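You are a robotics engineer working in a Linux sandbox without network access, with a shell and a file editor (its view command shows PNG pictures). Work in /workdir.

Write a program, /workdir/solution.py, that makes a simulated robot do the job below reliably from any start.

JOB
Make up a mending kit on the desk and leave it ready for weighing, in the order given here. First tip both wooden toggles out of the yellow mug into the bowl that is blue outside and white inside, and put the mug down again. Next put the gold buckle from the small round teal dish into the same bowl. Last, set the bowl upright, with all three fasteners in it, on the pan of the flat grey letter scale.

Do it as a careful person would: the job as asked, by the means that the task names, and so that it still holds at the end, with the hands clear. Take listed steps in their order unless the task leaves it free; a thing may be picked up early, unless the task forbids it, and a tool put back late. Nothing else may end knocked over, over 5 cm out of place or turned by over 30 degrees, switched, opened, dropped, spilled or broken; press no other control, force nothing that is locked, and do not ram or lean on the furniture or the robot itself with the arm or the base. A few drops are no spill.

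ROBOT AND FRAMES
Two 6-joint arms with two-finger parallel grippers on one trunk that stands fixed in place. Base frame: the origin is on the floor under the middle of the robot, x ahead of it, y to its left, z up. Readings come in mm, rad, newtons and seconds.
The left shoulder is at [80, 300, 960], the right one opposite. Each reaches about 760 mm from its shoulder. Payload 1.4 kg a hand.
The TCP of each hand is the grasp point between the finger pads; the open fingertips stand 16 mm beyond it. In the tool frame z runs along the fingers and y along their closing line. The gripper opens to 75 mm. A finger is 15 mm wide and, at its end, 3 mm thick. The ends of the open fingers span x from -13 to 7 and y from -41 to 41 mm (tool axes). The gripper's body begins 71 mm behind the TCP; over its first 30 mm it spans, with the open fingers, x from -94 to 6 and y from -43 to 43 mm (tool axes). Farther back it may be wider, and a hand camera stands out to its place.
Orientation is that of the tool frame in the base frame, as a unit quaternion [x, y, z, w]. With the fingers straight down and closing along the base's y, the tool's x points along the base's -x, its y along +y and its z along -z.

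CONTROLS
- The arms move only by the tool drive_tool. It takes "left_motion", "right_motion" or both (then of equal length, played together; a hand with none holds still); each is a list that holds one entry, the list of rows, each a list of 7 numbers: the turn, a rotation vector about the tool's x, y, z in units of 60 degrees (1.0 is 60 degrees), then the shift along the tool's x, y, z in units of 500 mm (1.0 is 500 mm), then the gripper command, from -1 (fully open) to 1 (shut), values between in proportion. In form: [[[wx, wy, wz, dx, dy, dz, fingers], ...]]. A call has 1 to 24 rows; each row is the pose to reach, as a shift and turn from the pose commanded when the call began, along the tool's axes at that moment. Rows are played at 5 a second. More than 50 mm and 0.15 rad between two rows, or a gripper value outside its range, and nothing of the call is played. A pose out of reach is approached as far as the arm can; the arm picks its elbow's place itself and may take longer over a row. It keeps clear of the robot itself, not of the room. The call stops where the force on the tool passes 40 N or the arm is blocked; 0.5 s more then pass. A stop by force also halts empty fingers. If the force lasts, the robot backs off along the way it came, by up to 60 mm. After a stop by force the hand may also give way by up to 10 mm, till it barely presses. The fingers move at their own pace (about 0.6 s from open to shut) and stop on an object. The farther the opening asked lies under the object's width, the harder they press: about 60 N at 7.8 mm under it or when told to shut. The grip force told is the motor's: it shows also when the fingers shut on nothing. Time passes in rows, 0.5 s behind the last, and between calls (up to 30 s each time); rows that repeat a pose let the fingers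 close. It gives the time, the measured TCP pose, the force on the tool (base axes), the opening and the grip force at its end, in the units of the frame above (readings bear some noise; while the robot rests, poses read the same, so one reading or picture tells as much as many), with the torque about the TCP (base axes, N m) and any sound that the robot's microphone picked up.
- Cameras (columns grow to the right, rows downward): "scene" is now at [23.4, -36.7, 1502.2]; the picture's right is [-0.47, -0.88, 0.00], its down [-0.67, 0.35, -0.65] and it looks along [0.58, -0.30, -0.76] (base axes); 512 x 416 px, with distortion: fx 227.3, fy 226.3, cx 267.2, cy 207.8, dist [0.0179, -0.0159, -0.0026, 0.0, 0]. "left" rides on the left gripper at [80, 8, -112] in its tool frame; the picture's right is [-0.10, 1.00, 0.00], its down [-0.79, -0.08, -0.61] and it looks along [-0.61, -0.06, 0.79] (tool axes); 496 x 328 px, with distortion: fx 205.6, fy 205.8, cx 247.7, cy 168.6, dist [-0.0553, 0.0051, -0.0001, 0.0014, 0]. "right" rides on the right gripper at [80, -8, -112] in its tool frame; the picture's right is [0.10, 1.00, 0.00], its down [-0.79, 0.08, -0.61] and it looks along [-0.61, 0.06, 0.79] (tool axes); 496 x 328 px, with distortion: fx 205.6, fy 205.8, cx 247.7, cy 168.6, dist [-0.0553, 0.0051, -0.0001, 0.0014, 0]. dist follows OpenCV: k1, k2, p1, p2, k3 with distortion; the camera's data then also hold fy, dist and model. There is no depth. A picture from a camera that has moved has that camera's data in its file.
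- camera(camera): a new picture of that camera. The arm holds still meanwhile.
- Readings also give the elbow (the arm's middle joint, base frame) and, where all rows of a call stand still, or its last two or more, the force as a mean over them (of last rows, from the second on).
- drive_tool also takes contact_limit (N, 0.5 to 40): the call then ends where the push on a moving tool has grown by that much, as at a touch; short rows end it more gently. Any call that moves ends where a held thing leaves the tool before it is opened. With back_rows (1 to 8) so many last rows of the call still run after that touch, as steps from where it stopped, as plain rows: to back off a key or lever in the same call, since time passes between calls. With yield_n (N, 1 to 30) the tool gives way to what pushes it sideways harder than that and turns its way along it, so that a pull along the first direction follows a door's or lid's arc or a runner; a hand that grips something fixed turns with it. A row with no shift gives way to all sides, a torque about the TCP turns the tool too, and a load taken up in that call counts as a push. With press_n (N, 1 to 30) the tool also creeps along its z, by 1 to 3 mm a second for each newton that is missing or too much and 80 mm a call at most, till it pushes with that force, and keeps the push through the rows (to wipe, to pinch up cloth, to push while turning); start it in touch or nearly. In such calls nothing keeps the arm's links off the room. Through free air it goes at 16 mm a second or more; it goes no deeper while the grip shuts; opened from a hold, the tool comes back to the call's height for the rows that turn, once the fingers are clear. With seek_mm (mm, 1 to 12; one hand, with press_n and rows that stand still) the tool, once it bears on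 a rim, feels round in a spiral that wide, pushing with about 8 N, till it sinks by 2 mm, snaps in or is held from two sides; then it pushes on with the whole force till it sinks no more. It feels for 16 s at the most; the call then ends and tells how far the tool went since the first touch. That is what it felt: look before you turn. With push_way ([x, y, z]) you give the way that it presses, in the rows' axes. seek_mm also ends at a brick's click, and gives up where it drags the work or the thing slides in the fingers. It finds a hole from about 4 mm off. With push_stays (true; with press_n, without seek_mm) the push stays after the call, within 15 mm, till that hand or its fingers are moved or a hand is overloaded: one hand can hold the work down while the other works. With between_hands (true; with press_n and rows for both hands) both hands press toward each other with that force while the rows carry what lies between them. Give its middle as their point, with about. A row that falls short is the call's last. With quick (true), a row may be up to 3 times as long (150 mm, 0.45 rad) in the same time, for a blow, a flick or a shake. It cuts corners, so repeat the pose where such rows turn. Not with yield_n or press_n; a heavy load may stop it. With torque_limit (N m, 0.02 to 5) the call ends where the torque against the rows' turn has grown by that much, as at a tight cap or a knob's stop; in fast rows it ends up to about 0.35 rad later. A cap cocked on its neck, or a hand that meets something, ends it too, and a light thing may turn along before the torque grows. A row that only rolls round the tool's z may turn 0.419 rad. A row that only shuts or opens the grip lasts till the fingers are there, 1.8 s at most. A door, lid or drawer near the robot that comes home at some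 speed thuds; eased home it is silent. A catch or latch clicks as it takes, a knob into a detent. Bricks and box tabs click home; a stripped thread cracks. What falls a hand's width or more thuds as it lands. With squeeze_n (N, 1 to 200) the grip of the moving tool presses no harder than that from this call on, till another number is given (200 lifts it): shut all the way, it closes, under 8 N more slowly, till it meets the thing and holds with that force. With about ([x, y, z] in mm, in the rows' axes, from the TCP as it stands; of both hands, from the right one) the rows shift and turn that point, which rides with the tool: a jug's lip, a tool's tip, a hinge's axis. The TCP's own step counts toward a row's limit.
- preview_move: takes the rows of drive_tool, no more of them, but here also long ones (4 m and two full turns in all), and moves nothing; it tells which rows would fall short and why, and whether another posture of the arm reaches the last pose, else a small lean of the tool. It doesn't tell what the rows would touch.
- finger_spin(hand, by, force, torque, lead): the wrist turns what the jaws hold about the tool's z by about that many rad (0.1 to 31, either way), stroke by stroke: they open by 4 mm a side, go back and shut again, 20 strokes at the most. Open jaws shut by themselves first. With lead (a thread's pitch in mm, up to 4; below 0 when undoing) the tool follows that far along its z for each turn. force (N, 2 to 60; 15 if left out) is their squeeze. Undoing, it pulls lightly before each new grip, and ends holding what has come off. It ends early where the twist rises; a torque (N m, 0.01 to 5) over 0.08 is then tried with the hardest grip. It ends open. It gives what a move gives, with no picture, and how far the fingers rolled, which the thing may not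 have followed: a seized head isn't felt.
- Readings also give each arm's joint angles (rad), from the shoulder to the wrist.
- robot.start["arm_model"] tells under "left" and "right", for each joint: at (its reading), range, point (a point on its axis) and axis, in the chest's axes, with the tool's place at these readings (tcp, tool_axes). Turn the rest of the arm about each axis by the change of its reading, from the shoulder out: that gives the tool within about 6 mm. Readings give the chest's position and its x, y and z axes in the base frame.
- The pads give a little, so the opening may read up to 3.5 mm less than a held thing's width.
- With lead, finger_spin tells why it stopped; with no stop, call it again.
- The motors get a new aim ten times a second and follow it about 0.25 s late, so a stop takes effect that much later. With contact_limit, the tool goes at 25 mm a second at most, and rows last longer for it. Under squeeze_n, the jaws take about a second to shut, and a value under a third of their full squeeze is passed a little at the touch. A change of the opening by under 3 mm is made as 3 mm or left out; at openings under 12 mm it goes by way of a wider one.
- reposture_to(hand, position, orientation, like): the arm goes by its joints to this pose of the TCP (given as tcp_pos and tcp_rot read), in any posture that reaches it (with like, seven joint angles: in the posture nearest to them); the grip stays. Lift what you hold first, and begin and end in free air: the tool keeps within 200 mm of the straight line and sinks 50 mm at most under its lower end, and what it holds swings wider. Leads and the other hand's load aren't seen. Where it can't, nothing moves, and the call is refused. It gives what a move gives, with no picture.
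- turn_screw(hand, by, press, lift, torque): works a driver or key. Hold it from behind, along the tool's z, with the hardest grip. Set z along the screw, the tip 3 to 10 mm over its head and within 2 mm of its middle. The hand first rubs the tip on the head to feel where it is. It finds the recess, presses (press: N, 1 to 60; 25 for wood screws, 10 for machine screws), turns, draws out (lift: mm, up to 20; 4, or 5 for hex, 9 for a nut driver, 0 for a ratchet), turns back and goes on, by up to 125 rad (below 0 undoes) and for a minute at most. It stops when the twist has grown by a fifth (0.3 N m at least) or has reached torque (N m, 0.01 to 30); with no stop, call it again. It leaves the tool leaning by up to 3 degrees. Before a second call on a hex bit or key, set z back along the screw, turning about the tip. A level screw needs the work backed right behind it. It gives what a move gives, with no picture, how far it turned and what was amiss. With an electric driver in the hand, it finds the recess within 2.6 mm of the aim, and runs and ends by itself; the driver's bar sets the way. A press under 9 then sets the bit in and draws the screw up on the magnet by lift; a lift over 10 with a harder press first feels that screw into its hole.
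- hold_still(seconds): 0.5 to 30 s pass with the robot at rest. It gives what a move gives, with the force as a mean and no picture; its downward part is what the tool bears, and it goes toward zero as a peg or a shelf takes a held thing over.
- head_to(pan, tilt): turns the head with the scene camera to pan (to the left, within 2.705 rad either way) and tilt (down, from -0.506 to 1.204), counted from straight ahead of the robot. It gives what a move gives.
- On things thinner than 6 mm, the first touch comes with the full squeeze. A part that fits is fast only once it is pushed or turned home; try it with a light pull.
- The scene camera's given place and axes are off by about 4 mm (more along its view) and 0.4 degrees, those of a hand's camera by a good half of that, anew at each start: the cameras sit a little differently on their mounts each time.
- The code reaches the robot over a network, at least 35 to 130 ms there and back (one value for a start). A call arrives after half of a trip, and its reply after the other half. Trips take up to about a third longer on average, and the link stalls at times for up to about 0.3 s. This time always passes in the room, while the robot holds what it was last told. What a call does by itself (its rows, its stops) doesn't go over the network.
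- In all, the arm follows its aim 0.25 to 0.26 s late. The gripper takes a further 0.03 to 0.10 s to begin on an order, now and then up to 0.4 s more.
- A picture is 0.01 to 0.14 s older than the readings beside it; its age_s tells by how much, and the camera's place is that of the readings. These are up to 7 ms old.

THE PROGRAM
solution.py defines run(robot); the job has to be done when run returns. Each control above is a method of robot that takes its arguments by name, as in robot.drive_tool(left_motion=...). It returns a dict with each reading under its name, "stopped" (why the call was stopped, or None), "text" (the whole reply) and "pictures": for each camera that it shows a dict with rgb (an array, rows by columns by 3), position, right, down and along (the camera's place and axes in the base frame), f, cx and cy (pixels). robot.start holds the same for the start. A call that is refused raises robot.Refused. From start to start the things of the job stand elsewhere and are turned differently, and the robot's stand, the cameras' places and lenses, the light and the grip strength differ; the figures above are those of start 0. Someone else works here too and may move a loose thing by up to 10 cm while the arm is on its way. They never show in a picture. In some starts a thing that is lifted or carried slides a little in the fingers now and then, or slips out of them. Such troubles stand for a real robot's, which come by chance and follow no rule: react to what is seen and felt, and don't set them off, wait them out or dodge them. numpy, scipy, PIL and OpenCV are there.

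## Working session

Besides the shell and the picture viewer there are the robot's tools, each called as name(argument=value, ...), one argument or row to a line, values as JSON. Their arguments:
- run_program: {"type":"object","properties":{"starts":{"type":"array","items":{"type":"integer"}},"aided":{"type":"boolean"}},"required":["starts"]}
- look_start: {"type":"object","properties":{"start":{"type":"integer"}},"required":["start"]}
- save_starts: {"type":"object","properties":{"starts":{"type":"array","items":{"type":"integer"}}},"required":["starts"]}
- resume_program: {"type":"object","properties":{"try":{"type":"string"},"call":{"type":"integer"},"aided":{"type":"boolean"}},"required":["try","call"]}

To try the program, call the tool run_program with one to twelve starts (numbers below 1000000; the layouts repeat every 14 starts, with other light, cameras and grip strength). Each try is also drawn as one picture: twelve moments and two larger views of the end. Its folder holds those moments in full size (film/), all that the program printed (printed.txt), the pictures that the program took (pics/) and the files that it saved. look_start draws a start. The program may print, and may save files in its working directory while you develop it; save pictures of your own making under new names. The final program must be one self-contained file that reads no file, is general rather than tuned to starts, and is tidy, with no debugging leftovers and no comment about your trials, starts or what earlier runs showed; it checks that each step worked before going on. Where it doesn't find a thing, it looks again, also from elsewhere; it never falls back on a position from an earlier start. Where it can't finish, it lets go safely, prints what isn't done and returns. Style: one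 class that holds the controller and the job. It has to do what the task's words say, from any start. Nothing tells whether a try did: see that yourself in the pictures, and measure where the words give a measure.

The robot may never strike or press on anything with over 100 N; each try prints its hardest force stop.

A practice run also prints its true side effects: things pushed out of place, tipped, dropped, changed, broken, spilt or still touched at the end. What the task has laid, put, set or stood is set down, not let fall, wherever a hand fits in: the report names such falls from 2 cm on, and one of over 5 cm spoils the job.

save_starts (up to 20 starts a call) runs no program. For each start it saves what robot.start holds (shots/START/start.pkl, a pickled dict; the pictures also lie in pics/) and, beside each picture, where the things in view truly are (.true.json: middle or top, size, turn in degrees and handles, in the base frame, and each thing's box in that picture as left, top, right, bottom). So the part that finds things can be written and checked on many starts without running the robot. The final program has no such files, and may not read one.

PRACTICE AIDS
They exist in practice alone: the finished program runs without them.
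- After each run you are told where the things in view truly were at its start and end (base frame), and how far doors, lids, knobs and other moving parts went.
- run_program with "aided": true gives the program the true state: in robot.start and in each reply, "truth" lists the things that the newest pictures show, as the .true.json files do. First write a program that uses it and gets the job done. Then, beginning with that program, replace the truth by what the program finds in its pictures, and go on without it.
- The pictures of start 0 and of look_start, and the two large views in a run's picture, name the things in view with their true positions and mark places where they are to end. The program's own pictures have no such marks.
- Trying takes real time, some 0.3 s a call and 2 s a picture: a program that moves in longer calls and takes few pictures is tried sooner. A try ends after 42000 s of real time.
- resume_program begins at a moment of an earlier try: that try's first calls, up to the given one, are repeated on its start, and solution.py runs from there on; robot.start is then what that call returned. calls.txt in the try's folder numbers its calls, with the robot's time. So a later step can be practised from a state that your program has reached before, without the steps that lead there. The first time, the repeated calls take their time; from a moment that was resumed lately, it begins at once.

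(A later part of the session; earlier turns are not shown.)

```bash
cd /workdir && cat src/c_see.py
```

```text
    # ------------------------------------------------------------------ seeing

    def camera_pose(self, view, estimate=None):
        error = (self.estimate if estimate is None else estimate)[SLOTS[view['name']]]
        if view['name'] == 'scene':
            return view['given'] @ pose_from(Rotation.from_rotvec(error[3:]), error[:3])
        return tool_at(view['name'], view['joints'] + error) @ view['mount']

    def pixels(self, view, points):
        return project(view, self.camera_pose(view), points)

    def take_view(self, name):
        """A new picture, with its colours and with the pixels that the robot leaves free."""
        view = dict(self.robot.camera(camera=name)['pictures'][name], name=name)
        view.update(colour_layers(view['rgb']))
        axes = np.stack([view['right'], view['down'], view['along']], 1)
        view['given'] = pose_from(Rotation.from_matrix(axes), view['position'])
        if name != 'scene':
            view['joints'] = self.read_joints(name)
            view['mount'] = np.linalg.solve(self.read_tool(name), view['given'])
        view['free'] = np.ones(view['light'].shape, np.float32)
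        for hand in HANDS:
            for part in self.robot_parts(hand, own=hand == name):
                if carried(np.linalg.inv(view['given']), part)[:, 2].min() > 5:
                    paint(view['free'], self.pixels(view, part), 0)
        view['open'] = view['free'].copy()
        for hand in HANDS:
            if self.held[hand]:
                self.cover(view, view['free'], self.held[hand][0], self.held_pose(hand))
        return view

    def robot_parts(self, hand, own):
        """Convex clouds of points round an arm's parts; only the gripper for its own camera."""
        *frames, tool = arm_frames(hand, self.joints(hand))
        inner, spare = self.width(hand) / 2, 2 if own else 8
        finger = np.array([(x, inner + y, z) for x, z, thick in
                           ((7 + spare, 16 + spare, 4), (-13 - spare, 16 + spare, 4),
                            (6 + spare, -52, 20), (6 + spare, -75, 20), (-94 - spare, -68, 20))
                           for y in (-spare, thick + spare)])
        body = np.stack(combinations((8, -96), (-48, 48), (-62, -101)), 1)
        parts = [carried(tool, part) for part in (finger, finger * (1, -1, 1), body)]
        if own:
            return parts
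        ball = np.vstack([ring(1, 0, 12), ring(0.7, 0.7, 8), ring(0.7, -0.7, 8), [(0, 0, 1)]])
        shoulder, elbow, wrist, swing = (frame[:3, 3] for frame in frames[1:5])
        palm, lens = carried(tool, np.array([(-44, 0, -100), HAND_CAMERA]))
        fore = carried(frames[2], np.array([(-60., 0, 0)]))[0]
        rods = ((shoulder, elbow, 55), (elbow, fore, 62), (fore, wrist, 45), (wrist, swing, 48),
                (swing, palm, 46), (palm, lens, 24))
        return parts + [np.vstack([a + radius * ball, b + radius * ball]) for a, b, radius in rods]

    def held_pose(self, hand):
        return self.tool(hand) @ self.held[hand][1]

    def cover(self, view, mask, name, pose):
        """Strike from a mask what a thing hides."""
        points = outline(name)
        points = carried(pose, points + 0.1 * (points - points.mean(0)))
        paint(mask, self.pixels(view, points), 0)

    def from_above(self, view, layers, middle, height, half, step):
        """Layers of a picture, resampled on a level square; and the places of its cells."""
        x, y = stencil(half, step)
        places = np.stack([middle[0] + x, middle[1] + y, np.full(x.shape, height)], -1)
        pixels = self.pixels(view, places)
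        return [sample(layer, pixels) for layer in layers], places

    def search_area(self, name, everywhere):
        """Middle and half the side of the square in which a thing is looked for."""
        if everywhere or name not in self.things:
            return (450., 0.), 720.
        return self.things[name][:2, 3], 250.

    def spot_rim(self, view, name, foot, everywhere):
        """The likeliest place of a round thing standing at some height: by its colours, or else
        where it was. None where the camera is too low to measure its rim."""
        radius, height = RIMS[name]
        inner = view['teal' if name == 'dish' else 'plain']
        outer = view['wood'] if name == 'dish' else 1 - view['plain']
        middle, half = self.search_area(name, everywhere)
        step = 4. if half > 300 else 3.
        (inner, outer, yellow, free), places = self.from_above(
            view, (inner, outer, view['yellow'], view['free']), middle, foot + height, half, step)
        distance = np.hypot(*stencil(1.6 * radius, step)) / radius
        score = (share(inner, free, (distance > 0.45) & (distance < 0.88))
                 * share(outer, free, (distance > 1.1) & (distance < 1.3)))
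        if name == 'mug':
            score *= ramp(share(yellow, free, (distance > 1) & (distance < 1.6)), 0.01, 0.07)
        score[np.linalg.norm(places[..., :2] - middle, axis=-1) > half - 80] = 0
        guesses = [(places[peak(score)], rad(22))] * int(score.max() > 0.4)
        if name in self.things:
            guesses.append((self.things[name][:3, 3] + (0, 0, height), rad(11)))
        for place, least_slope in guesses:
            ray = place - self.camera_pose(view)[:3, 3]
            if -ray[2] > np.linalg.norm(ray) * np.sin(least_slope):
                return place[:2]
        return None

    def rim_edges(self, view, name, pixels, reach):
        """The edge beside each expected pixel of a rim: its pixel, its normal, whether there is
        one, and whether one could have been seen."""
        along = np.roll(pixels, -1, 0) - np.roll(pixels, 1, 0)
        normals = along[:, ::-1] * (1, -1) / (np.linalg.norm(along, axis=1)[:, None] + 1e-9)
        normals *= np.sign(((pixels - pixels.mean(0)) * normals).sum())
        steps = np.arange(-reach - 2.5, reach + 2.6, 0.5)
        lines = pixels[:, None] + steps[:, None] * normals[:, None]
        colour, free = sample(view['smooth'], lines), sample(view['free'], lines) > 0.99
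        inside = sample(view['teal' if name == 'dish' else 'plain'], lines)
        slope = np.linalg.norm(colour[:, 6:-4] - colour[:, 4:-6], axis=2)
        free = free[:, :-10] & free[:, 10:]
        fitting = slope * free * inside[:, 1:-9] * (1 - np.minimum(inside[:, 8:-2], inside[:, 10:]))
        row, best = np.arange(len(pixels)), np.clip(fitting.argmax(1), 1, slope.shape[1] - 2)
        before, top, after = (slope[row, best + i] for i in (-1, 0, 1))
        between = np.clip((before - after) / np.minimum(2 * (before - 2 * top + after), -1e-6),
                          -1, 1)
        edges = pixels + (steps[5:-5][best] + between / 2)[:, None] * normals
        found = (fitting[row, best] > 8) & (fitting.argmax(1) == best)
        return edges, normals, found, free[:, free.shape[1] // 2]

    def fit_rims(self, view, names, expected, start, covariance, active):
        """Adjust a Gaussian estimate till the rims that it expects lie on the picture's edges.

        expected maps the estimate to one array of pixels for each rim; the estimate ends with
        one spare number for each rim, by which its edge may appear too wide. Gives the new
        estimate, its covariance and, for each rim, whether it has been confirmed.
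        """
        values, known = start.copy(), np.linalg.inv(covariance)
        nudges = np.eye(len(start))[active] * 1e-4
        for reach in (14, 8, 4, 3):
            edges, normals, found, visible = map(np.array, zip(*(
                self.rim_edges(view, name, pixels, reach)
                for name, pixels in zip(names, expected(values)))))

            def misses(guess):
                return (((expected(guess) - edges) * normals).sum(-1)
                        + guess[-len(names):, None])

            for _ in range(3):
                miss = misses(values)[found]
                slopes = np.stack([misses(values + nudge)[found] - miss for nudge in nudges]) / 1e-4
                weighted = slopes / (1 + (miss * 5 / reach) ** 2)
                information, pull = known.copy(), known @ (values - start)
                information[np.ix_(active, active)] += weighted @ slopes.T
                pull[active] += weighted @ miss
                values = values - np.linalg.solve(information, pull)
        hits = (found & (np.abs(misses(values)) < 1.2)).sum(1)
        confirmed = (hits >= 22) & (hits >= 0.55 * visible.sum(1))
        return values, np.linalg.inv(information), confirmed

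    def look(self, camera, everywhere=False):
        """Take a picture and bring the things' places and the camera's error up to date.
        The view's 'seen' names the round things that it shows."""
        view = self.take_view(camera)
        in_hand = [load[0] for load in self.held.values() if load]
        feet = {name: self.things[name][2, 3] if name in self.things else DESK
                for name in RIMS if name not in in_hand}
        spots = {name: self.spot_rim(view, name, foot, everywhere) for name, foot in feet.items()}
        names = [name for name, spot in spots.items() if spot is not None]
        view['seen'], dish, known = [], self.things.get('dish'), 'mug' in self.things
        while names and not view['seen']:
            names = self.measure(view, names, spots, feet)
        for name in RIMS:
            if name in view['seen'] or (name in self.things and name not in in_hand):
                yaw = bearing_of(self.things[name][:, 0]) if name in self.things else 0.
                self.things[name] = shift(*self.estimate[SLOTS[name]], feet[name]) @ turn(2, yaw)
        if 'mug' in view['seen']:
            self.find_handle(view, known)
        if camera == 'scene' and self.find_scale(view, everywhere):
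            view['seen'].append('scale')
        if 'dish' in view['seen'] and dish is None:
            self.things['buckle'] = self.things['dish'] @ shift(0, 0, DISH_FLOOR)
        elif dish is not None and self.things['buckle'][2, 3] == DESK + DISH_FLOOR:
            self.things['buckle'] = shift(*(self.things['dish'] - dish)[:3, 3]) @ self.things['buckle']
        if camera != 'scene' and dish is not None and 'buckle' not in in_hand:
            if self.find_buckle(view):
                view['seen'].append('buckle')
        return view

    def measure(self, view, names, spots, feet):
        """Fit some rims. If all are confirmed, take them into the estimate, each as the thing
        known before or as one that has been moved. Gives the names of those confirmed."""
        size, count, own = len(self.estimate), len(names), SLOTS[view['name']]
        start = np.concatenate([self.estimate, *(spots[name] for name in names), np.zeros(count)])
        covariance = np.diag(np.r_[np.zeros(size), [40. ** 2] * 2 * count, [0.4 ** 2] * count])
        covariance[:size, :size] = self.covariance
        if view['name'] != 'scene':
            covariance[own, own] += (OFFSET_SPREAD / 6) ** 2
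        rims = np.array([ring(RIMS[name][0], feet[name] + RIMS[name][1], 72) for name in names])

        def expected(guess):
            places = np.insert(guess[size:-count].reshape(count, 1, 2), 2, 0, axis=2)
            return project(view, self.camera_pose(view, guess), rims + places)

        values, covariance, confirmed = self.fit_rims(
            view, names, expected, start, covariance, np.r_[own, size:len(start)])
        if 'mug' in names:
            i = names.index('mug')
            mug = shift(*values[size + 2 * i:][:2], feet['mug'])
            view['mugness'] = max(self.mug_match(view, pose, values)
                                  for pose in mug @ turn(2, rad(np.arange(0, 360, 30))))
            confirmed[i] &= view['mugness'] > 0.35
        if not confirmed.all():
            return [name for name, good in zip(names, confirmed) if good]
        unit = np.eye(len(values))
        fresh = {name: size + 2 * i + np.arange(2) for i, name in enumerate(names)}
        gaps = {name: unit[fresh[name]] - unit[SLOTS[name]] for name in names}
        while gaps:
            spreads = {name: gap @ covariance @ gap.T + 2. * np.eye(2) for name, gap in gaps.items()}
            surprise = {name: gap @ values @ np.linalg.solve(spreads[name], gap @ values)
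                        for name, gap in gaps.items()}
            name = min(surprise, key=surprise.get)
            gap = gaps.pop(name)
            if surprise[name] < 14:
                gain = covariance @ gap.T @ np.linalg.inv(spreads[name])
                values = values - gain @ gap @ values
                covariance = covariance - gain @ gap @ covariance
        keep = np.arange(size)
        for name in names:
            keep[SLOTS[name]] = fresh[name]
        self.estimate, self.covariance = values[keep], covariance[np.ix_(keep, keep)]
        self.covariance = (self.covariance + self.covariance.T) / 2
        view['seen'] = list(names)
        return names

    def note_place(self, name, pose, doubt):
        """Record where a round thing should be now, give or take so many mm."""
        slot = SLOTS[name]
        self.things[name] = shift(*pose[:3, 3]) @ turn(2, bearing_of(pose[:, 0]))
        self.estimate[slot] = pose[:2, 3]
        self.covariance[slot, :] = self.covariance[:, slot] = 0
        self.covariance[slot, slot] = doubt ** 2

    def mug_match(self, view, pose, estimate=None):
        """Overlap, from 0 to 1, of the picture's yellow with that of a mug at a pose."""
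        camera = np.linalg.solve(pose, self.camera_pose(view, estimate))
        shape = np.zeros_like(view['yellow'])
        top = ring(MUG_RADIUS, MUG_HEIGHT)
        paint(shape, project(view, camera, np.vstack([ring(MUG_RADIUS - 1, 1), top])), 1)
        bar = np.array([(x, y, z) for x, z in ((4, 0), (-4, 0), (0, 4), (0, -4)) for y in (-7, 7)])
        middles = np.insert(HANDLE, 1, 0, axis=1)
        for a, b in zip(middles, middles[1:]):
            paint(shape, project(view, camera, np.vstack([a + bar, b + bar])), 1)
        if camera[2, 3] > MUG_HEIGHT:
            paint(shape, project(view, camera, ring(*RIMS['mug'])), 0)
        near = np.zeros_like(shape)
        paint(near, project(view, camera, np.vstack([ring(90, -5), ring(90, 105)])), 1)
        near *= view['open']
        return ((np.minimum(shape, view['yellow']) * near).sum()
                / ((np.maximum(shape, view['yellow']) * near).sum() + 1))

    def find_handle(self, view, known):
        """Turn the mug's pose to where its handle shows; far only if that is clearly better."""
        mug = self.things['mug']
        for yaws, gain in ((rad(np.arange(0, 360, 8)), 0.025 * known),
                           (rad(np.arange(-7.5, 7.6, 1.5)), 0.004)):
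            scores = np.array([self.mug_match(view, mug @ turn(2, yaw)) for yaw in yaws])
            if scores.max() > self.mug_match(view, mug) + gain:
                mug = mug @ turn(2, yaws[scores.argmax()])
        self.things['mug'] = mug

    def find_scale(self, view, everywhere=False):
        """Look for the grey slab on the wood. Its pose's x points away from its display."""
        free = view['free'].copy()
        in_hand = [load[0] for load in self.held.values() if load]
        for name in ('mug', 'bowl'):
            if name in self.things and name not in in_hand:
                self.cover(view, free, name, self.things[name])
        middle, half = self.search_area('scale', everywhere)
        best, yaws = (0., None, 0.), rad(np.arange(0, 180, 10))
        for step in (8., 3.):
            (grey, wood, seen), places = self.from_above(
                view, (view['plain'], view['wood'], free), middle, DESK + SCALE_HEIGHT / 2,
                half + 20, step)
            scores = []
            for yaw in yaws:
                along, across = stencil(170, step, yaw)
                out = np.maximum(np.abs(along) - SCALE_SIZE[0] / 2,
                                 np.abs(across) - SCALE_SIZE[1] / 2)
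                score = (share(grey, seen, (out < 0) & (out > -22))
                         * share(wood, seen, (out > 4) & (out < 26)))
                scores.append((score.max(), places[peak(score)], yaw))
            best = max(scores, key=lambda entry: entry[0])
            middle, half, yaws = best[1], 160, best[2] + rad(np.arange(-8, 9, 2))
        if best[0] < 0.62:
            return False
        scale = shift(*middle[:2], DESK + SCALE_HEIGHT) @ turn(2, best[2])
        evidence = [self.panel_contrast(view, free, scale @ turn(2, yaw)) for yaw in (0, np.pi)]
        if 'scale' in self.things:
            evidence[int(self.things['scale'][:3, 0] @ scale[:3, 0] < 0)] += 0.08
        self.things['scale'] = scale @ turn(2, np.pi * np.argmax(evidence))
        view['scale'] = best[0]
        return True

    def panel_contrast(self, view, free, scale):
        """How uneven the scale's top is where this pose would put its display and button."""
        x, y = np.mgrid[-97:-76:2, -64:34:2]
        pixels = self.pixels(view, carried(scale, np.stack([x, y, 0 * x], -1).astype(float)))
        light, seen = sample(view['light'], pixels), sample(free, pixels) > 0.99
        if seen.mean() < 0.5:
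            return 0.06
        return float(np.std(light[seen]))

    def find_buckle(self, view):
        """Look for the buckle in the dish and, if it has left that, round its last place."""
        last = self.things['buckle']
        areas = [(self.things['dish'][:3, 3] + (0, 0, DISH_FLOOR), 32)] * ('dish' in view['seen'])
        areas += [(last[:3, 3], 130)] * int(last[2, 3] != DESK + DISH_FLOOR)
        for middle, half in areas:
            pose = self.match_buckle(view, middle, middle[2], half)
            if pose is not None:
                self.things['buckle'] = pose @ turn(2, np.pi * (pose[:, 0] @ last[:, 0] < 0))
                return True
        return False

    def match_buckle(self, view, middle, height, half):
        """The pose of the gold frame lying at some height, x along its length, or None."""
        free = view['free'].copy()
        for name in {'mug', 'bowl'} & self.things.keys():
            self.cover(view, free, name, self.things[name])
        step, best = 0.8, (0., None, 0.)
        (gold, seen), places = self.from_above(
            view, (view['gold'], free), middle, height + 3, half + 25, step)
        seen = (seen > 0.99).astype(np.float32)
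        for yaw in rad(np.arange(0, 180, 4)):
            along, across = stencil(25, step, yaw)
            out = np.maximum(np.abs(along) - BUCKLE_SIZE[0] / 2, np.abs(across) - BUCKLE_SIZE[1] / 2)
            bars = (out < 0) & ((out > -2.8) | (np.abs(along) < 1.3))
            bars = cv2.GaussianBlur(bars.astype(np.float32), (0, 0), 1.2)
            area = (out < 5).astype(np.float32)
            mean, square = share(gold, seen, area, 1e-3), share(gold * gold, seen, area, 1e-3)
            score = ((share(gold, seen, bars, 1e-3) - mean) * bars[area > 0].mean()
                     / bars[area > 0].std() / np.sqrt(np.maximum(square - mean ** 2, 0) + 0.04 ** 2))
            score *= share(np.ones_like(seen), seen, area, 1.) > 0.8
            if score.max() > best[0]:
                best = score.max(), places[peak(score)], yaw
        view['buckle'] = best[0]
        return shift(*best[1][:2], height) @ turn(2, best[2]) if best[0] > 0.5 else None

    def bowl_contents(self, view):
        """Places of the toggles in the bowl, and whether the buckle shows in it."""
        bowl, step = self.things['bowl'], 1.
        inside = np.zeros_like(view['free'])
        paint(inside, self.pixels(view, carried(bowl, ring(RIMS['bowl'][0] - 5, RIMS['bowl'][1]))), 1)
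        inside *= view['free']
        tinge = view['tinge'] - np.median(view['tinge'][inside > 0])
        (brown, gold), places = self.from_above(
            view, (view['wood'] * inside, ramp(tinge, 0.1, 0.2) * inside), bowl[:2, 3],
            bowl[2, 3] + BOWL_FLOOR + 8, 80, step)
        toggles, shapes = [], []
        for yaw in rad(np.arange(0, 180, 15)):
            along, across = stencil(22, step, yaw)
            shapes.append(np.hypot(2 * along / TOGGLE_SIZE[0], 2 * across / TOGGLE_SIZE[1]))
        view['toggles'] = []
        for _ in range(3):
            scores = np.array([share(brown, np.ones_like(brown), shape < 0.9) for shape in shapes])
            best, *cell = peak(scores)
            view['toggles'].append(round(float(scores.max()), 2))
            if scores.max() < 0.5:
                break
            toggles.append((places[tuple(cell)] - bowl[:3, 3]) * (1, 1, 0))
            spot = np.zeros_like(brown)
            spot[tuple(cell)] = 1
            brown = brown * (cv2.dilate(spot, (shapes[best] < 1.3).astype(np.uint8)) == 0)
        view['gold_area'] = gold.sum() * step ** 2
        return toggles, 50 < gold.sum() * step ** 2 < 1500
```

```bash
cd /workdir && cat src/d_plan.py
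```

```text
    # ------------------------------------------------------------------ room to move

    def margin(self, hand, joints, load):
        """How far true joint angles, and the commands for them, stay within the limits."""
        read = joints - self.offsets(hand)
        both = np.stack([read, read - self.sag(hand, read, load)])
        room = np.minimum(both - JOINT_LOW, JOINT_HIGH - both) * (1, 1, 0.4, 1, 1, 1)
        return room.min(axis=(0, -1))

    def distance(self, points, names):
        """How far points are from the robot's body and from the things named."""
        gaps = [corner_distance(points[..., 0] - PLATE_FRONT, points[..., 2] - PLATE_TOP)]
        gaps += [corner_distance(np.linalg.norm(points[..., :2] - base[:2], axis=-1) - BASE_RADIUS,
                                 points[..., 2] - BASE_TOP) for base in ARM_BASE.values()]
        if 'desk' in names:
            gaps.append(points[..., 2] - DESK - 5)
        for name in names & self.things.keys():
            x, y, z = np.moveaxis(carried(np.linalg.inv(self.things[name]), points), -1, 0)
            if name == 'scale':
                beside = np.maximum(np.abs(x) - SCALE_SIZE[0] / 2, np.abs(y) - SCALE_SIZE[1] / 2)
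                gaps.append(corner_distance(beside, z))
            if name == 'mug':
                gaps.append(corner_distance(np.maximum(np.abs(x - 56) - 20, np.abs(y) - 8), z - 84))
            if name in RIMS:
                gaps.append(corner_distance(np.hypot(x, y) - RIMS[name][0] - 1, z - RIMS[name][1]))
        return np.min(gaps, axis=0)

    def clearance(self, hand, joints, load, touching=()):
        """The least gap round an arm and its load. Fingers and load may touch what is named."""
        *frames, tool = arm_frames(hand, joints)
        elbow, wrist = frames[2][..., None, :3, 3], frames[3][..., None, :3, 3]
        body = np.concatenate([carried(tool, HAND_BALLS[:, :3]), wrist, (elbow + wrist) / 2], -2)
        radii = np.r_[HAND_BALLS[:, 3], 42, 45]
        opening = 20 if load else WORK_OPENING if touching else FULL_OPENING
        finger = FINGER_BALLS[:, :3] + (0, opening / 2, 0)
        ends, sizes = np.vstack([finger, finger * (1, -1, 1)]), np.tile(FINGER_BALLS[:, 3], 2)
        names = {'desk', 'scale', *RIMS}
        if load:
            names.discard(load[0])
            ends = np.vstack([ends, carried(load[1], outline(load[0]))])
            sizes = np.pad(sizes, (0, len(ends) - len(sizes)))
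        ends = carried(tool, ends)
        *frames, tool = arm_frames(other_than(hand), self.home[other_than(hand)])
        others = np.vstack([carried(tool, np.array([(0, 0, -20), (-44, 0, -110), HAND_CAMERA])),
                            frames[3][:3, 3], frames[2][:3, 3]])
        apart = np.linalg.norm(body[..., None, :] - others, axis=-1) - (65, 90, 45, 70, 80)
        return np.min([(self.distance(body, names) - radii).min(-1),
                       (self.distance(ends, names - set(touching)) - sizes).min(-1),
                       (apart.min(-1) - radii).min(-1)], axis=0)

    def strain(self, hand, tools, load=None, touching=()):
        """A cost for each row of tool poses: nought with room to spare, or up to IMPOSSIBLE."""
        joints = joints_for(hand, tools)
        margin = self.margin(hand, joints, load).min(1)
        gap = np.zeros_like(margin)
        gap[margin > 0] = self.clearance(hand, joints[margin > 0], load, touching).min(1)
        return 3 * ramp(margin, rad(9), 0) ** 2 + 3 * ramp(gap, 25, 0) ** 2 + IMPOSSIBLE * (gap < 2)

    def route(self, hand, goal, land=True):
        """True joint angles from here to a tool pose, lifted just over what lies between."""
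        load, start = self.held[hand], self.aimed_tool(hand)
        ends = joints_for(hand, np.array([start, goal]))
        count = int(max(np.linalg.norm(goal[:3, 3] - start[:3, 3]) / (18 if load else 28),
                        np.abs(ends[1] - ends[0]).max() / 0.09)) + 2
        tools = tool_at(hand, np.linspace(*ends, count))
        tools[:, 2, 3] = np.linspace(start[2, 3], goal[2, 3], count)
        lifts = np.arange(0, 141, 5.)
        joints = np.clip(joints_for(hand, shift(0, 0, lifts[:, None]) @ tools),
                         JOINT_LOW + self.offsets(hand), JOINT_HIGH + self.offsets(hand))
        needed = np.minimum(self.clearance(hand, joints, load), 18).argmax(0)
        apart = np.abs(np.arange(count) - np.arange(count)[:, None])
        levels = (needed - 4 * np.maximum(apart - 1, 0)).max(1)
        return np.vstack([joints[levels[0]:0:-3, 0][::-1], joints[levels, np.arange(count)],
                          *([joints[levels[-1]:0:-3, -1], ends[1]] if land else [])])

    # ------------------------------------------------------------------ plans
    # A plan is a cost and a row of tool poses: the first in free air, the last at the work.

    def plan_view(self, hand, point, slope, side):
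        """The camera looks down on a point at some slope, from some angle beside the arm."""
        aside, lean, steep, reach = combinations(
            rad(np.arange(-60, 61, 15)), rad(np.arange(0, 51, 10)), rad(np.arange(30, 71, 8)),
            (170., 210., 260., 320.))
        tools = (shift(*point) @ turn(2, bearing_of(point - ARM_BASE[hand]) + aside)
                 @ turn(1, steep) @ shift(-reach, 0, 0) @ turn(1, -steep)
                 @ fingers_down(0, lean) @ shift(*-HAND_CAMERA))[:, None]
        return cheapest(self.strain(hand, tools) + ((rad(68) - steep - lean) / rad(12)) ** 2
                        + ((steep - slope) / rad(15)) ** 2 + ((aside - side) / rad(35)) ** 2
                        + ((reach - 200) / 100) ** 2, tools)

    def plan_mug(self, hand):
        """A grasp by the handle, or else by the rim, from which the mug can be tipped out."""
        spot, side, lean = combinations(rad(np.arange(60, 301, 15)), (-1, 1), rad([45, 54]))
        grasps = np.vstack([shift(64, 0, 66) @ fingers_down(np.pi, rad([45, 55])),
                            turn(2, spot) @ shift(37.5, 0, 80) @ fingers_down(side * np.pi / 2, lean)])
        tools = way_in(self.things['mug'] @ grasps)
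        cost = self.strain(hand, tools, None, ['mug']) + 0.3 * twist(hand, tools)
        cost[2:] += 3
        total = np.full(len(cost), IMPOSSIBLE)
        for i in np.argsort(cost)[:12]:
            if cost[i] < total.min():
                total[i] = cost[i] + self.plan_tipping(hand, grasps[i])[0]
        return cheapest(total, tools)

    def plan_tipping(self, hand, grasp):
        """Tipping the mug over the bowl, toward whichever bearing the wrist allows."""
        bearing, lip, least = combinations(rad(np.arange(0, 360, 10)), rad(np.arange(-30, 31, 15)),
                                           (-8., 8., 24., 40.))
        lip = wrapped(lip + bearing_of(grasp[:, 2]))
        ways = np.array([bearing, lip, least])[..., None]
        tools = tipping_poses(self.things['bowl'], *ways) @ grasp
        load = 'mug', np.linalg.inv(grasp)
        joints = joints_for(hand, tools[:, ::3])
        standing = joints_for(hand, self.things['mug'] @ grasp)
        halfway = tool_at(hand, (joints[:, 0] + standing) / 2) @ load[1]
        return cheapest(self.strain(hand, tools[:, ::3], load, ['bowl']) + (least + 8) / 25
                        + 0.3 * np.linalg.norm(joints[:, 0] - standing, axis=1)
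                        + 0.3 * (np.diff(joints, axis=1) ** 2).sum((1, 2))
                        + IMPOSSIBLE * (halfway[:, 2, 2] < np.cos(TILTS[0]))
                        + IMPOSSIBLE * (np.abs(lip) < rad(60)), tools)

    def plan_buckle(self, hand):
        """A pinch of the buckle, best by its long sides, the fingertips on what it lies on."""
        quarter, lean = combinations(np.arange(4), rad(np.arange(0, 36, 5)))
        tools = way_in(self.things['buckle'] @ shift(0, 0, 5 * np.sin(lean))
                       @ fingers_down(quarter * np.pi / 2, lean)
                       @ shift(3 - 5 * ramp(lean, 0, rad(20)), 0, -FINGER_TIP))
        return cheapest(self.strain(hand, tools, None, ['dish', 'desk']) + 0.3 * twist(hand, tools)
                        + 0.7 * (quarter % 2) + 6 * lean ** 2 + self.plan_laying(hand)[0], tools)

    def plan_laying(self, hand):
        """The fingertips go just over the bowl's floor, away from the toggles."""
        spots = np.vstack([ring(0, 0, 1), ring(8, 0, 8), ring(16, 0, 12)])
        room = np.linalg.norm(spots[:, None] - np.vstack([*self.toggles, (0, 0, 30)]), axis=2).min(1)
        spot = carried(self.things['bowl'], spots)[room.argmax()] + (0, 0, BOWL_FLOOR + 9)
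        aside, lean = combinations(rad(np.arange(-45, 46, 15)), rad(np.arange(15, 41, 5)))
        tools = (shift(*spot) @ fingers_down(bearing_of(spot - ARM_BASE[hand]) + aside, lean)
                 @ shift(-4, 0, -FINGER_TIP))
        tools = way_down(tools, 80)
        return cheapest(self.strain(hand, tools, None, ['bowl']) + aside ** 2 + 4 * lean ** 2, tools)

    def plan_bowl(self, hand):
        """A grasp of the bowl's wall from which the bowl can be stood on the pan."""
        plans = []
        for side, lean in zip(*combinations((-1, 1), rad([0, 15, 30, 45]))):
            grasp = shift(*BOWL_GRIP) @ turn(1, BOWL_SLOPE) @ fingers_down(side * np.pi / 2, lean)
            tools = way_in(self.things['bowl'] @ turn(2, rad(np.arange(0, 360, 7.5))) @ grasp)
            cost, tools = cheapest(self.strain(hand, tools, None, ['bowl'])
                                   + 0.3 * twist(hand, tools) + 2 * lean ** 2, tools)
            plans.append((cost + self.plan_weighing(hand, grasp, tools[-1])[0], tools))
        return cheapest(*zip(*plans))

    def plan_weighing(self, hand, grasp, start):
        """The bowl comes down on the pan's middle, or a little nearer if that is beyond reach."""
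        pan = self.pan()
        yaw, short = combinations(rad(np.arange(0, 360, 7.5)), np.arange(0, 25, 6.))
        tools = way_down(shift(*pan) @ turn(2, bearing_of(ARM_BASE[hand] - pan)) @ shift(short, 0, 0)
                         @ turn(2, yaw) @ grasp, 22)
        effort = np.linalg.norm(joints_for(hand, tools[:, 0]) - joints_for(hand, start), axis=1)
        return cheapest(self.strain(hand, tools, ('bowl', np.linalg.inv(grasp)), ['scale', 'desk'])
                        + 0.5 * effort + (short / 13) ** 2, tools)

    def plan_return(self, hand):
        """A held thing goes back to where it stood, or beside that if room is lacking."""
        name, in_tool = self.held[hand]
        x, y = combinations(*[np.arange(-30, 31, 10.)] * 2)
        tools = way_down(shift(x, y, 0) @ self.things[name] @ np.linalg.inv(in_tool), 25)
        cost = self.strain(hand, tools, self.held[hand], ['desk', 'dish', 'scale'][:3 - 2 * (name == 'mug')])
        return cheapest(np.minimum(cost, 10) + np.hypot(x, y) / 15, tools)

    def pan(self):
        return (self.things['scale'] @ shift(PAN_SHIFT, 0, 0))[:3, 3]
```

```bash
cd /workdir && cat src/e_job.py; cat dev/tail.py
```

```text
    # ------------------------------------------------------------------ handling

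    def swung(self, hand, toward, most):
        """The tool's first pose, with only the arm's base turned toward some joint angles."""
        joints = self.home[hand] + self.offsets(hand)
        joints[0] += np.clip(toward[0] - joints[0], -most, most)
        return tool_at(hand, joints)

    def park(self, hand):
        """Take an arm back, the way that it came, to near its first place."""
        if hand in self.at_work:
            joints = self.joints(hand)
            self.opening[hand] = FULL_OPENING
            for most in (rad(22), rad(7)):
                self.follow(hand, self.route(hand, self.swung(hand, joints, most), land=False))
            self.at_work.remove(hand)

    def unfold(self, hand):
        """Move a hand straight outward if its camera is close to the arm's base."""
        tool, base = self.aimed_tool(hand), self.aim[hand][0]
        room = np.linalg.norm((carried(tool, HAND_CAMERA[None])[0] - ARM_BASE[hand])[:2])
        if room < BASE_RADIUS + 45:
            way = BASE_RADIUS + 75 - room
            self.slide(hand, shift(way * np.cos(base), way * np.sin(base), 0) @ tool, step=30)
            self.home[hand] = self.aim[hand]

    def travel(self, hand, goal):
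        """Take a hand to a tool pose. An arm first swings clear of whatever it stands beside."""
        self.park(other_than(hand))
        if hand not in self.at_work:
            self.at_work.add(hand)
            self.unfold(hand)
            gate = self.swung(hand, joints_for(hand, goal), rad(22))
            self.follow(hand, self.route(hand, gate, land=False), pause=0)
        self.follow(hand, self.route(hand, goal))

    def choose(self, plan):
        """The hand that suits a plan best, with a liking for the one that is at work."""
        costs = {hand: plan(hand)[0] for hand in HANDS}
        hand = min(HANDS, key=lambda hand: costs[hand] - 1.5 * (hand in self.at_work))
        if costs[hand] >= IMPOSSIBLE:
            raise RuntimeError('neither hand can get there')
        return hand

    def require(self, *names):
        for name in names:
            if name not in self.things:
                raise RuntimeError(f'the {name} was not found')

    def survey(self):
        """Find the things; where one does not show, look from elsewhere."""
        pan, tilt = self.reading['head pan, tilt']
        missing = {'scale', *RIMS} - set(self.look('scene', everywhere=True)['seen'])
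        for hand in HANDS:
            if missing & RIMS.keys():
                missing -= set(self.look(hand, everywhere=True)['seen'])
        for turned in (0.5, -0.5, 1.1, -1.1):
            if missing:
                self.reading = self.robot.head_to(pan=float(np.clip(pan + turned, -2.7, 2.7)),
                                                  tilt=0.9)
                missing -= set(self.look('scene', everywhere=True)['seen'])
        if abs(self.reading['head pan, tilt'][0] - pan) > 0.1:
            self.reading = self.robot.head_to(pan=float(pan), tilt=float(tilt))
        for hand in HANDS:
            if missing:
                self.travel(hand, shift(0, 0, 60) @ self.swung(hand, [pan], rad(22)))
                for camera in ('scene', hand):
                    missing -= set(self.look(camera, everywhere=True)['seen'])
                self.park(hand)

    def inspect(self, name, hand=None, slope=rad(42), side=0.):
        """A hand camera's view of a thing from close by, following it if it has been moved."""
        for further in (0, 0, 0.7, -0.7):
            point = self.things[name][:3, 3] + (0, 0, RIMS[name][1] if name in RIMS else 0)

            def plan(hand):
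                return self.plan_view(hand, point, slope, side + further)

            looker = hand if hand and plan(hand)[0] < IMPOSSIBLE else self.choose(plan)
            self.opening[looker] = FULL_OPENING
            self.travel(looker, plan(looker)[1][0])
            view = self.look(looker)
            if name not in view['seen']:
                self.look('scene', everywhere=True)
            elif np.linalg.norm(self.things[name][:2, 3] - point[:2]) < 45:
                return view
        raise RuntimeError(f'the {name} does not show from close by')

    def sighted(self, hand, name):
        """Look whether a thing is where it is thought to be, and correct its place if it isn't."""
        for camera in ('scene',) if self.held[hand] and self.held[hand][0] == 'mug' else (hand, 'scene'):
            view = self.look(camera)
            if name in view['seen'] or (name == 'mug' and camera == hand
                                        and self.mug_match(view, self.things[name]) > 0.75):
                return True
        return False

    def close_in(self, hand, name, plan):
        """Go to a plan's first pose, till the thing is seen to lie as planned. Gives its poses."""
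        for _ in range(4):
            cost, tools = plan(hand)
            if cost >= IMPOSSIBLE:
                raise RuntimeError(f'the {hand} hand cannot get at the {name}')
            planned_for = self.things[name]
            self.travel(hand, tools[0])
            self.settle(hand)
            if not self.sighted(hand, name):
                raise RuntimeError(f'the {name} is lost from sight')
            corrected = self.things[name] @ np.linalg.inv(planned_for) @ tools
            if np.linalg.norm(corrected[-1, :3, 3] - tools[-1, :3, 3]) < 12:
                self.slide(hand, corrected[0])
                return corrected
        raise RuntimeError(f'the {name} does not stay in its place')

    def pick_up(self, name, plan):
        """Grasp a thing with the hand that suits the plan and lift it a little. Gives the hand."""
        hand = self.choose(plan)
        forward = bearing_of(plan(hand)[1][-1, :3, 2] - plan(hand)[1][-1, :3, 0])
        side = wrapped(forward - bearing_of(self.things[name][:3, 3] - ARM_BASE[hand]))
        self.inspect(name, hand, side=np.clip(side / 2, -0.5, 0.5))
        if self.choose(plan) != hand:
            hand = self.inspect(name, other_than(hand))['name']
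        self.opening[hand] = FULL_OPENING
        tool = self.close_in(hand, name, plan)[-1]
        self.fingers(hand, WORK_OPENING, pause=2)
        self.slide(hand, shift(0, 0, 7 * (name == 'buckle')) @ tool, step=8)
        self.settle(hand)
        if name == 'buckle':
            self.touch_down(hand)
            tool = shift(0, 0, (self.tool(hand) - tool)[2, 3]) @ tool
        self.fingers(hand, 0)
        self.held[hand] = name, np.linalg.solve(tool, self.things[name])
        self.check_hold(hand)
        self.slide(hand, shift(0, 0, 25) @ tool, step=6)
        self.settle(hand, 4)
        self.check_hold(hand)
        return hand

    def holds(self, hand):
        least, most = GRIP_WIDTHS[self.held[hand][0]]
        return least < self.width(hand) < most

    def check_hold(self, hand):
        if not self.holds(hand):
            raise RuntimeError(f'the {hand} hand has no hold of the {self.held[hand][0]}')

    def set_down(self, hand, tools):
        """Lower a held thing from a plan's first pose to its last, let go and back off."""
        name = self.held[hand][0]
        self.slide(hand, shift(0, 0, 2) @ tools[-1], step=6)
        self.settle(hand, 5)
        self.check_hold(hand)
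        if name != 'buckle':
            self.slide(hand, shift(0, 0, -3) @ tools[-1], bearing=0., pause=2)
        place = tools[-1] @ self.held[hand][1]
        self.held[hand] = None
        self.fingers(hand, self.width(hand) + 12, pause=3)
        if name == 'buckle':
            self.slide(hand, tools[0])
        else:
            self.note_place(name, place, 6.)
            self.fingers(hand, WORK_OPENING, pause=2)
            self.slide(hand, way_in(tools[-1])[0], step=10)

    def put_back(self, hand):
        tools = self.plan_return(hand)[1]
        self.travel(hand, tools[0])
        self.set_down(hand, tools)

    def let_go(self):
        """After trouble: set down what is still held, free the fingers, and clear the view."""
        for hand in list(self.at_work):
            if self.held[hand]:
                self.fingers(hand, 0)
            if self.held[hand] and self.holds(hand):
                self.put_back(hand)
            else:
                if self.held[hand]:
                    self.note_loss(hand)
                self.fingers(hand, WORK_OPENING)
                self.slide(hand, way_in(self.aimed_tool(hand))[0], step=10)
            self.park(hand)

    def note_loss(self, hand):
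        """A thing has left the fingers: it is to be looked for under them."""
        name, pose = self.held[hand][0], self.held_pose(hand)
        self.held[hand] = None
        over_scale = 'scale' in self.things and np.all(
            np.abs(np.linalg.solve(self.things['scale'], pose)[:2, 3]) < np.array(SCALE_SIZE) / 2)
        pose[2, 3] = DESK + SCALE_HEIGHT * over_scale
        if name == 'buckle':
            self.things[name] = shift(*pose[:3, 3])
        else:
            self.note_place(name, pose, 30.)

    # ------------------------------------------------------------------ the job

    def tip_toggles(self):
        self.require('mug', 'bowl')
        hand = self.pick_up('mug', self.plan_mug)
        grasp = np.linalg.inv(self.held[hand][1])
        tools = self.close_in(hand, 'bowl', lambda hand: self.plan_tipping(hand, grasp))
        joints = joints_for(hand, tools)
        self.follow(hand, joints, pause=5)
        self.follow(hand, joints[::-2])
        self.put_back(hand)

    def lay_buckle(self):
        self.require('dish', 'bowl')
        hand = self.pick_up('buckle', self.plan_buckle)
        self.set_down(hand, self.close_in(hand, 'bowl', self.plan_laying))

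    def weigh_bowl(self):
        self.require('bowl', 'scale')
        hand = self.pick_up('bowl', self.plan_bowl)
        self.set_down(hand, self.close_in(hand, 'scale', lambda hand: self.plan_weighing(
            hand, np.linalg.inv(self.held[hand][1]), self.tool(hand))))

    def look_into_bowl(self, buckle):
        """Whether the bowl holds both toggles and, if asked, the buckle; seen from up to three sides."""
        self.require('bowl')
        for side in (0., 0.8, -0.8):
            view = self.inspect('bowl', slope=rad(62), side=side)
            self.toggles, gold = self.bowl_contents(view)
            if gold if buckle else len(self.toggles) >= 2:
                return True
        return False

    def toggles_are_in(self):
        return self.look_into_bowl(buckle=False)

    def buckle_is_in(self):
        return self.look_into_bowl(buckle=True)

    def bowl_is_on_pan(self):
        self.require('bowl', 'scale')
        self.inspect('bowl', slope=rad(50))
        self.look('scene')
        off = self.things['bowl'][:3, 3] - self.pan()
        return abs(off[2]) < 5 and np.linalg.norm(off) < 36

    def achieve(self, step, is_done):
        """Do a step till it is seen to be done, some times at the most."""
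        troubled = False
        for _ in range(5):
            try:
                if troubled:
                    self.let_go()
                    self.survey()
                    if is_done():
                        return True
                step()
                if is_done():
                    return True
                troubled = False
            except (RuntimeError, self.robot.Refused) as trouble:
                print(f'Trouble: {trouble}')
                troubled = True
        return False

    def run(self):
        steps = [('tip both toggles into the bowl', self.tip_toggles, self.toggles_are_in),
                 ('put the buckle into the bowl', self.lay_buckle, self.buckle_is_in),
                 ('set the bowl on the scale', self.weigh_bowl, self.bowl_is_on_pan)]
        self.survey()
        while steps and self.achieve(*steps[0][1:]):
            steps.pop(0)
        if not steps:
            print('The mending kit stands on the scale.')
            return
        try:
            self.let_go()
        except (RuntimeError, self.robot.Refused) as trouble:
            print(f'Trouble: {trouble}')
        print('Not done: ' + '; '.join(step[0] for step in steps))


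def run(robot):
    MendingKit(robot).run()


# ---- dev logging
import pickle as _pk, traceback as _tb, time as _time
np.set_printoptions(precision=1, suppress=True, linewidth=200)
_log, _txt = [], []
def _say(*a): _txt.append(' '.join(str(x) for x in a))
class _Spy:
    def __init__(s, r): s._r = r; s.start = r.start; s.Refused = r.Refused; s.n = 0; s.truth = r.start.get('truth'); s.pics = 0
    def __getattr__(s, name):
        f = getattr(s._r, name)
        def call(**kw):
            s.n += 1
            out = f(**kw)
            if name == 'camera': s.truth = out.get('truth')
            if out.get('stopped'): _say('  STOP', s.n, out['text'][:400].replace('\n', ' | '))
            for l in out['text'].splitlines():
                if 'sound' in l or 'heard' in l or 'microphone' in l: _say('  SOUND', s.n, l)
            _log.append((name, kw, {k: v for k, v in out.items() if k != 'pictures'}))
            return out
        return call
_N = {'mug': 'mug', 'bowl': 'cereal bowl', 'dish': 'trinket dish', 'buckle': 'belt buckle', 'scale': 'letter scale pan'}
_views = []
class _Dev(MendingKit):
    def look(self, camera, everywhere=False):
        state = _pk.dumps({k: v for k, v in self.__dict__.items() if k != 'robot'})
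        v = MendingKit.look(self, camera, everywhere)
        _views.append((self.robot.n, camera, everywhere, state, {k: v[k] for k in ('rgb', 'position', 'right', 'down', 'along', 'f', 'fy', 'cx', 'cy', 'dist') if k in v}, self.robot.truth))
        o = f'#{self.robot.n} look {camera}:'
        T = {t['name']: t for t in self.robot.truth or []}
        for n in v['seen']:
            p = self.pan() if n == 'scale' else self.things[n][:3, 3]
            t = T.get(_N[n])
            if t is None: o += f' {n}@{p[:2].round()}'; continue
            c = np.array((t.get('centre') or t['top'])[:2], float)
            y = rad(t.get('yaw', 0))
            if n == 'mug': c -= 19 * np.array([np.cos(y), np.sin(y)])
            o += f' {n}{(p[:2] - c).round()}'
            if n in ('mug', 'buckle'): o += '%+.0fdeg' % np.degrees(wrapped(bearing_of(self.things[n][:, 0]) - y))
        for k in ('scale', 'buckle', 'mugness'):
            if k in v: o += f' ({k} {v[k]:.2f})'
        if camera != 'scene' and 'mug' in self.things and not self.held[camera]: o += f" (match {self.mug_match(v, self.things['mug']):.2f})"
        _say(o)
        return v
    def bowl_contents(self, view):
        r = MendingKit.bowl_contents(self, view)
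        _say('  contents', view.get('toggles'), view.get('gold_area'), np.array(r[0])[:, :2].round().tolist() if r[0] else [], r[1]); return r
    def settle(self, hand, tolerance=2.):
        e0 = (self.tool(hand) - self.aimed_tool(hand))[:3, 3]; n = self.robot.n
        MendingKit.settle(self, hand, tolerance)
        _say(f'#{n} settle {hand} {e0} -> {(self.tool(hand) - self.aimed_tool(hand))[:3, 3]} in {self.robot.n - n} tcp {self.tool(hand)[:3, 3].round()}')
    def fingers(self, hand, opening, pause=3, **o):
        e0 = (self.tool(hand) - self.aimed_tool(hand))[:3, 3]
        MendingKit.fingers(self, hand, opening, pause, **o)
        _say(f"#{self.robot.n} fingers {hand} {opening:.0f} -> {self.width(hand)} err {e0} -> {(self.tool(hand) - self.aimed_tool(hand))[:3, 3]} F {self.reading.get(hand + '_wrist_force')}")
    def pick_up(self, name, plan):
        _say('PICK', name, 't', self.reading['clock']); h = MendingKit.pick_up(self, name, plan)
        _say('  offsets', h, np.degrees(self.offsets(h)), 'lean %.0f' % np.degrees(np.arccos(-self.tool(h)[2, 2])), 'w', self.width(h)); return h
    def send(self, hand, commands, **o):
        try: MendingKit.send(self, hand, commands, **o)
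        finally: self.track(hand)
    _last = None; _where = {}
    def track(self, hand):
        T = {t['name']: t for t in self.reading.get('truth') or []}
        name = self.held[hand][0] if self.held[hand] else None
        for n in ('mug', 'bowl', 'dish', 'buckle', 'scale'):
            t = T.get(_N[n])
            if t is None: continue
            c = np.array(t.get('centre') or t['top'], float)
            if n == name: self._where.pop(n, None); continue
            if n in self._where and np.linalg.norm(c - self._where[n]) > 6 and not (n == 'buckle' and name == 'bowl'):
                _say(f'  MOVED #{self.robot.n} {n} {c - self._where[n]} tcp-to-it {np.linalg.norm(self.tool(hand)[:3, 3] - c):.0f}')
            self._where[n] = c
        if name is None or _N[name] not in T: self._last = None if name is None else self._last; return
        t = T[_N[name]]; P = self.held_pose(hand)
        loc = np.linalg.solve(self.tool(hand), np.r_[np.array(t['centre']) + (self.things['bowl'][:3, 3] - np.array(T['cereal bowl']['centre']) if 0 else 0), 1])[:3]
        d = t.get('tilt', 0) - np.degrees(np.arccos(np.clip(P[2, 2], -1, 1)))
        if self._last is None or abs(d - self._last) > 4: _say(f'  INHAND #{self.robot.n} {name} tilt-off {d:.0f} loc {loc.round()} w {self.width(hand)}')
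        self._last = d
    def let_go(self):
        _say('LET GO', self.robot.n); MendingKit.let_go(self)
def run(robot):
    k = _Dev(_Spy(robot))
    try: k.run()
    except Exception: print(_tb.format_exc()[-900:])
    finally:
        _say('END t', k.reading['clock'], 'calls', k.robot.n)
        open('log.txt', 'w').write('\n'.join(_txt) + '\n'); _pk.dump(_log, open('log.pkl', 'wb')); _pk.dump(_views, open('views.pkl', 'wb'))
```

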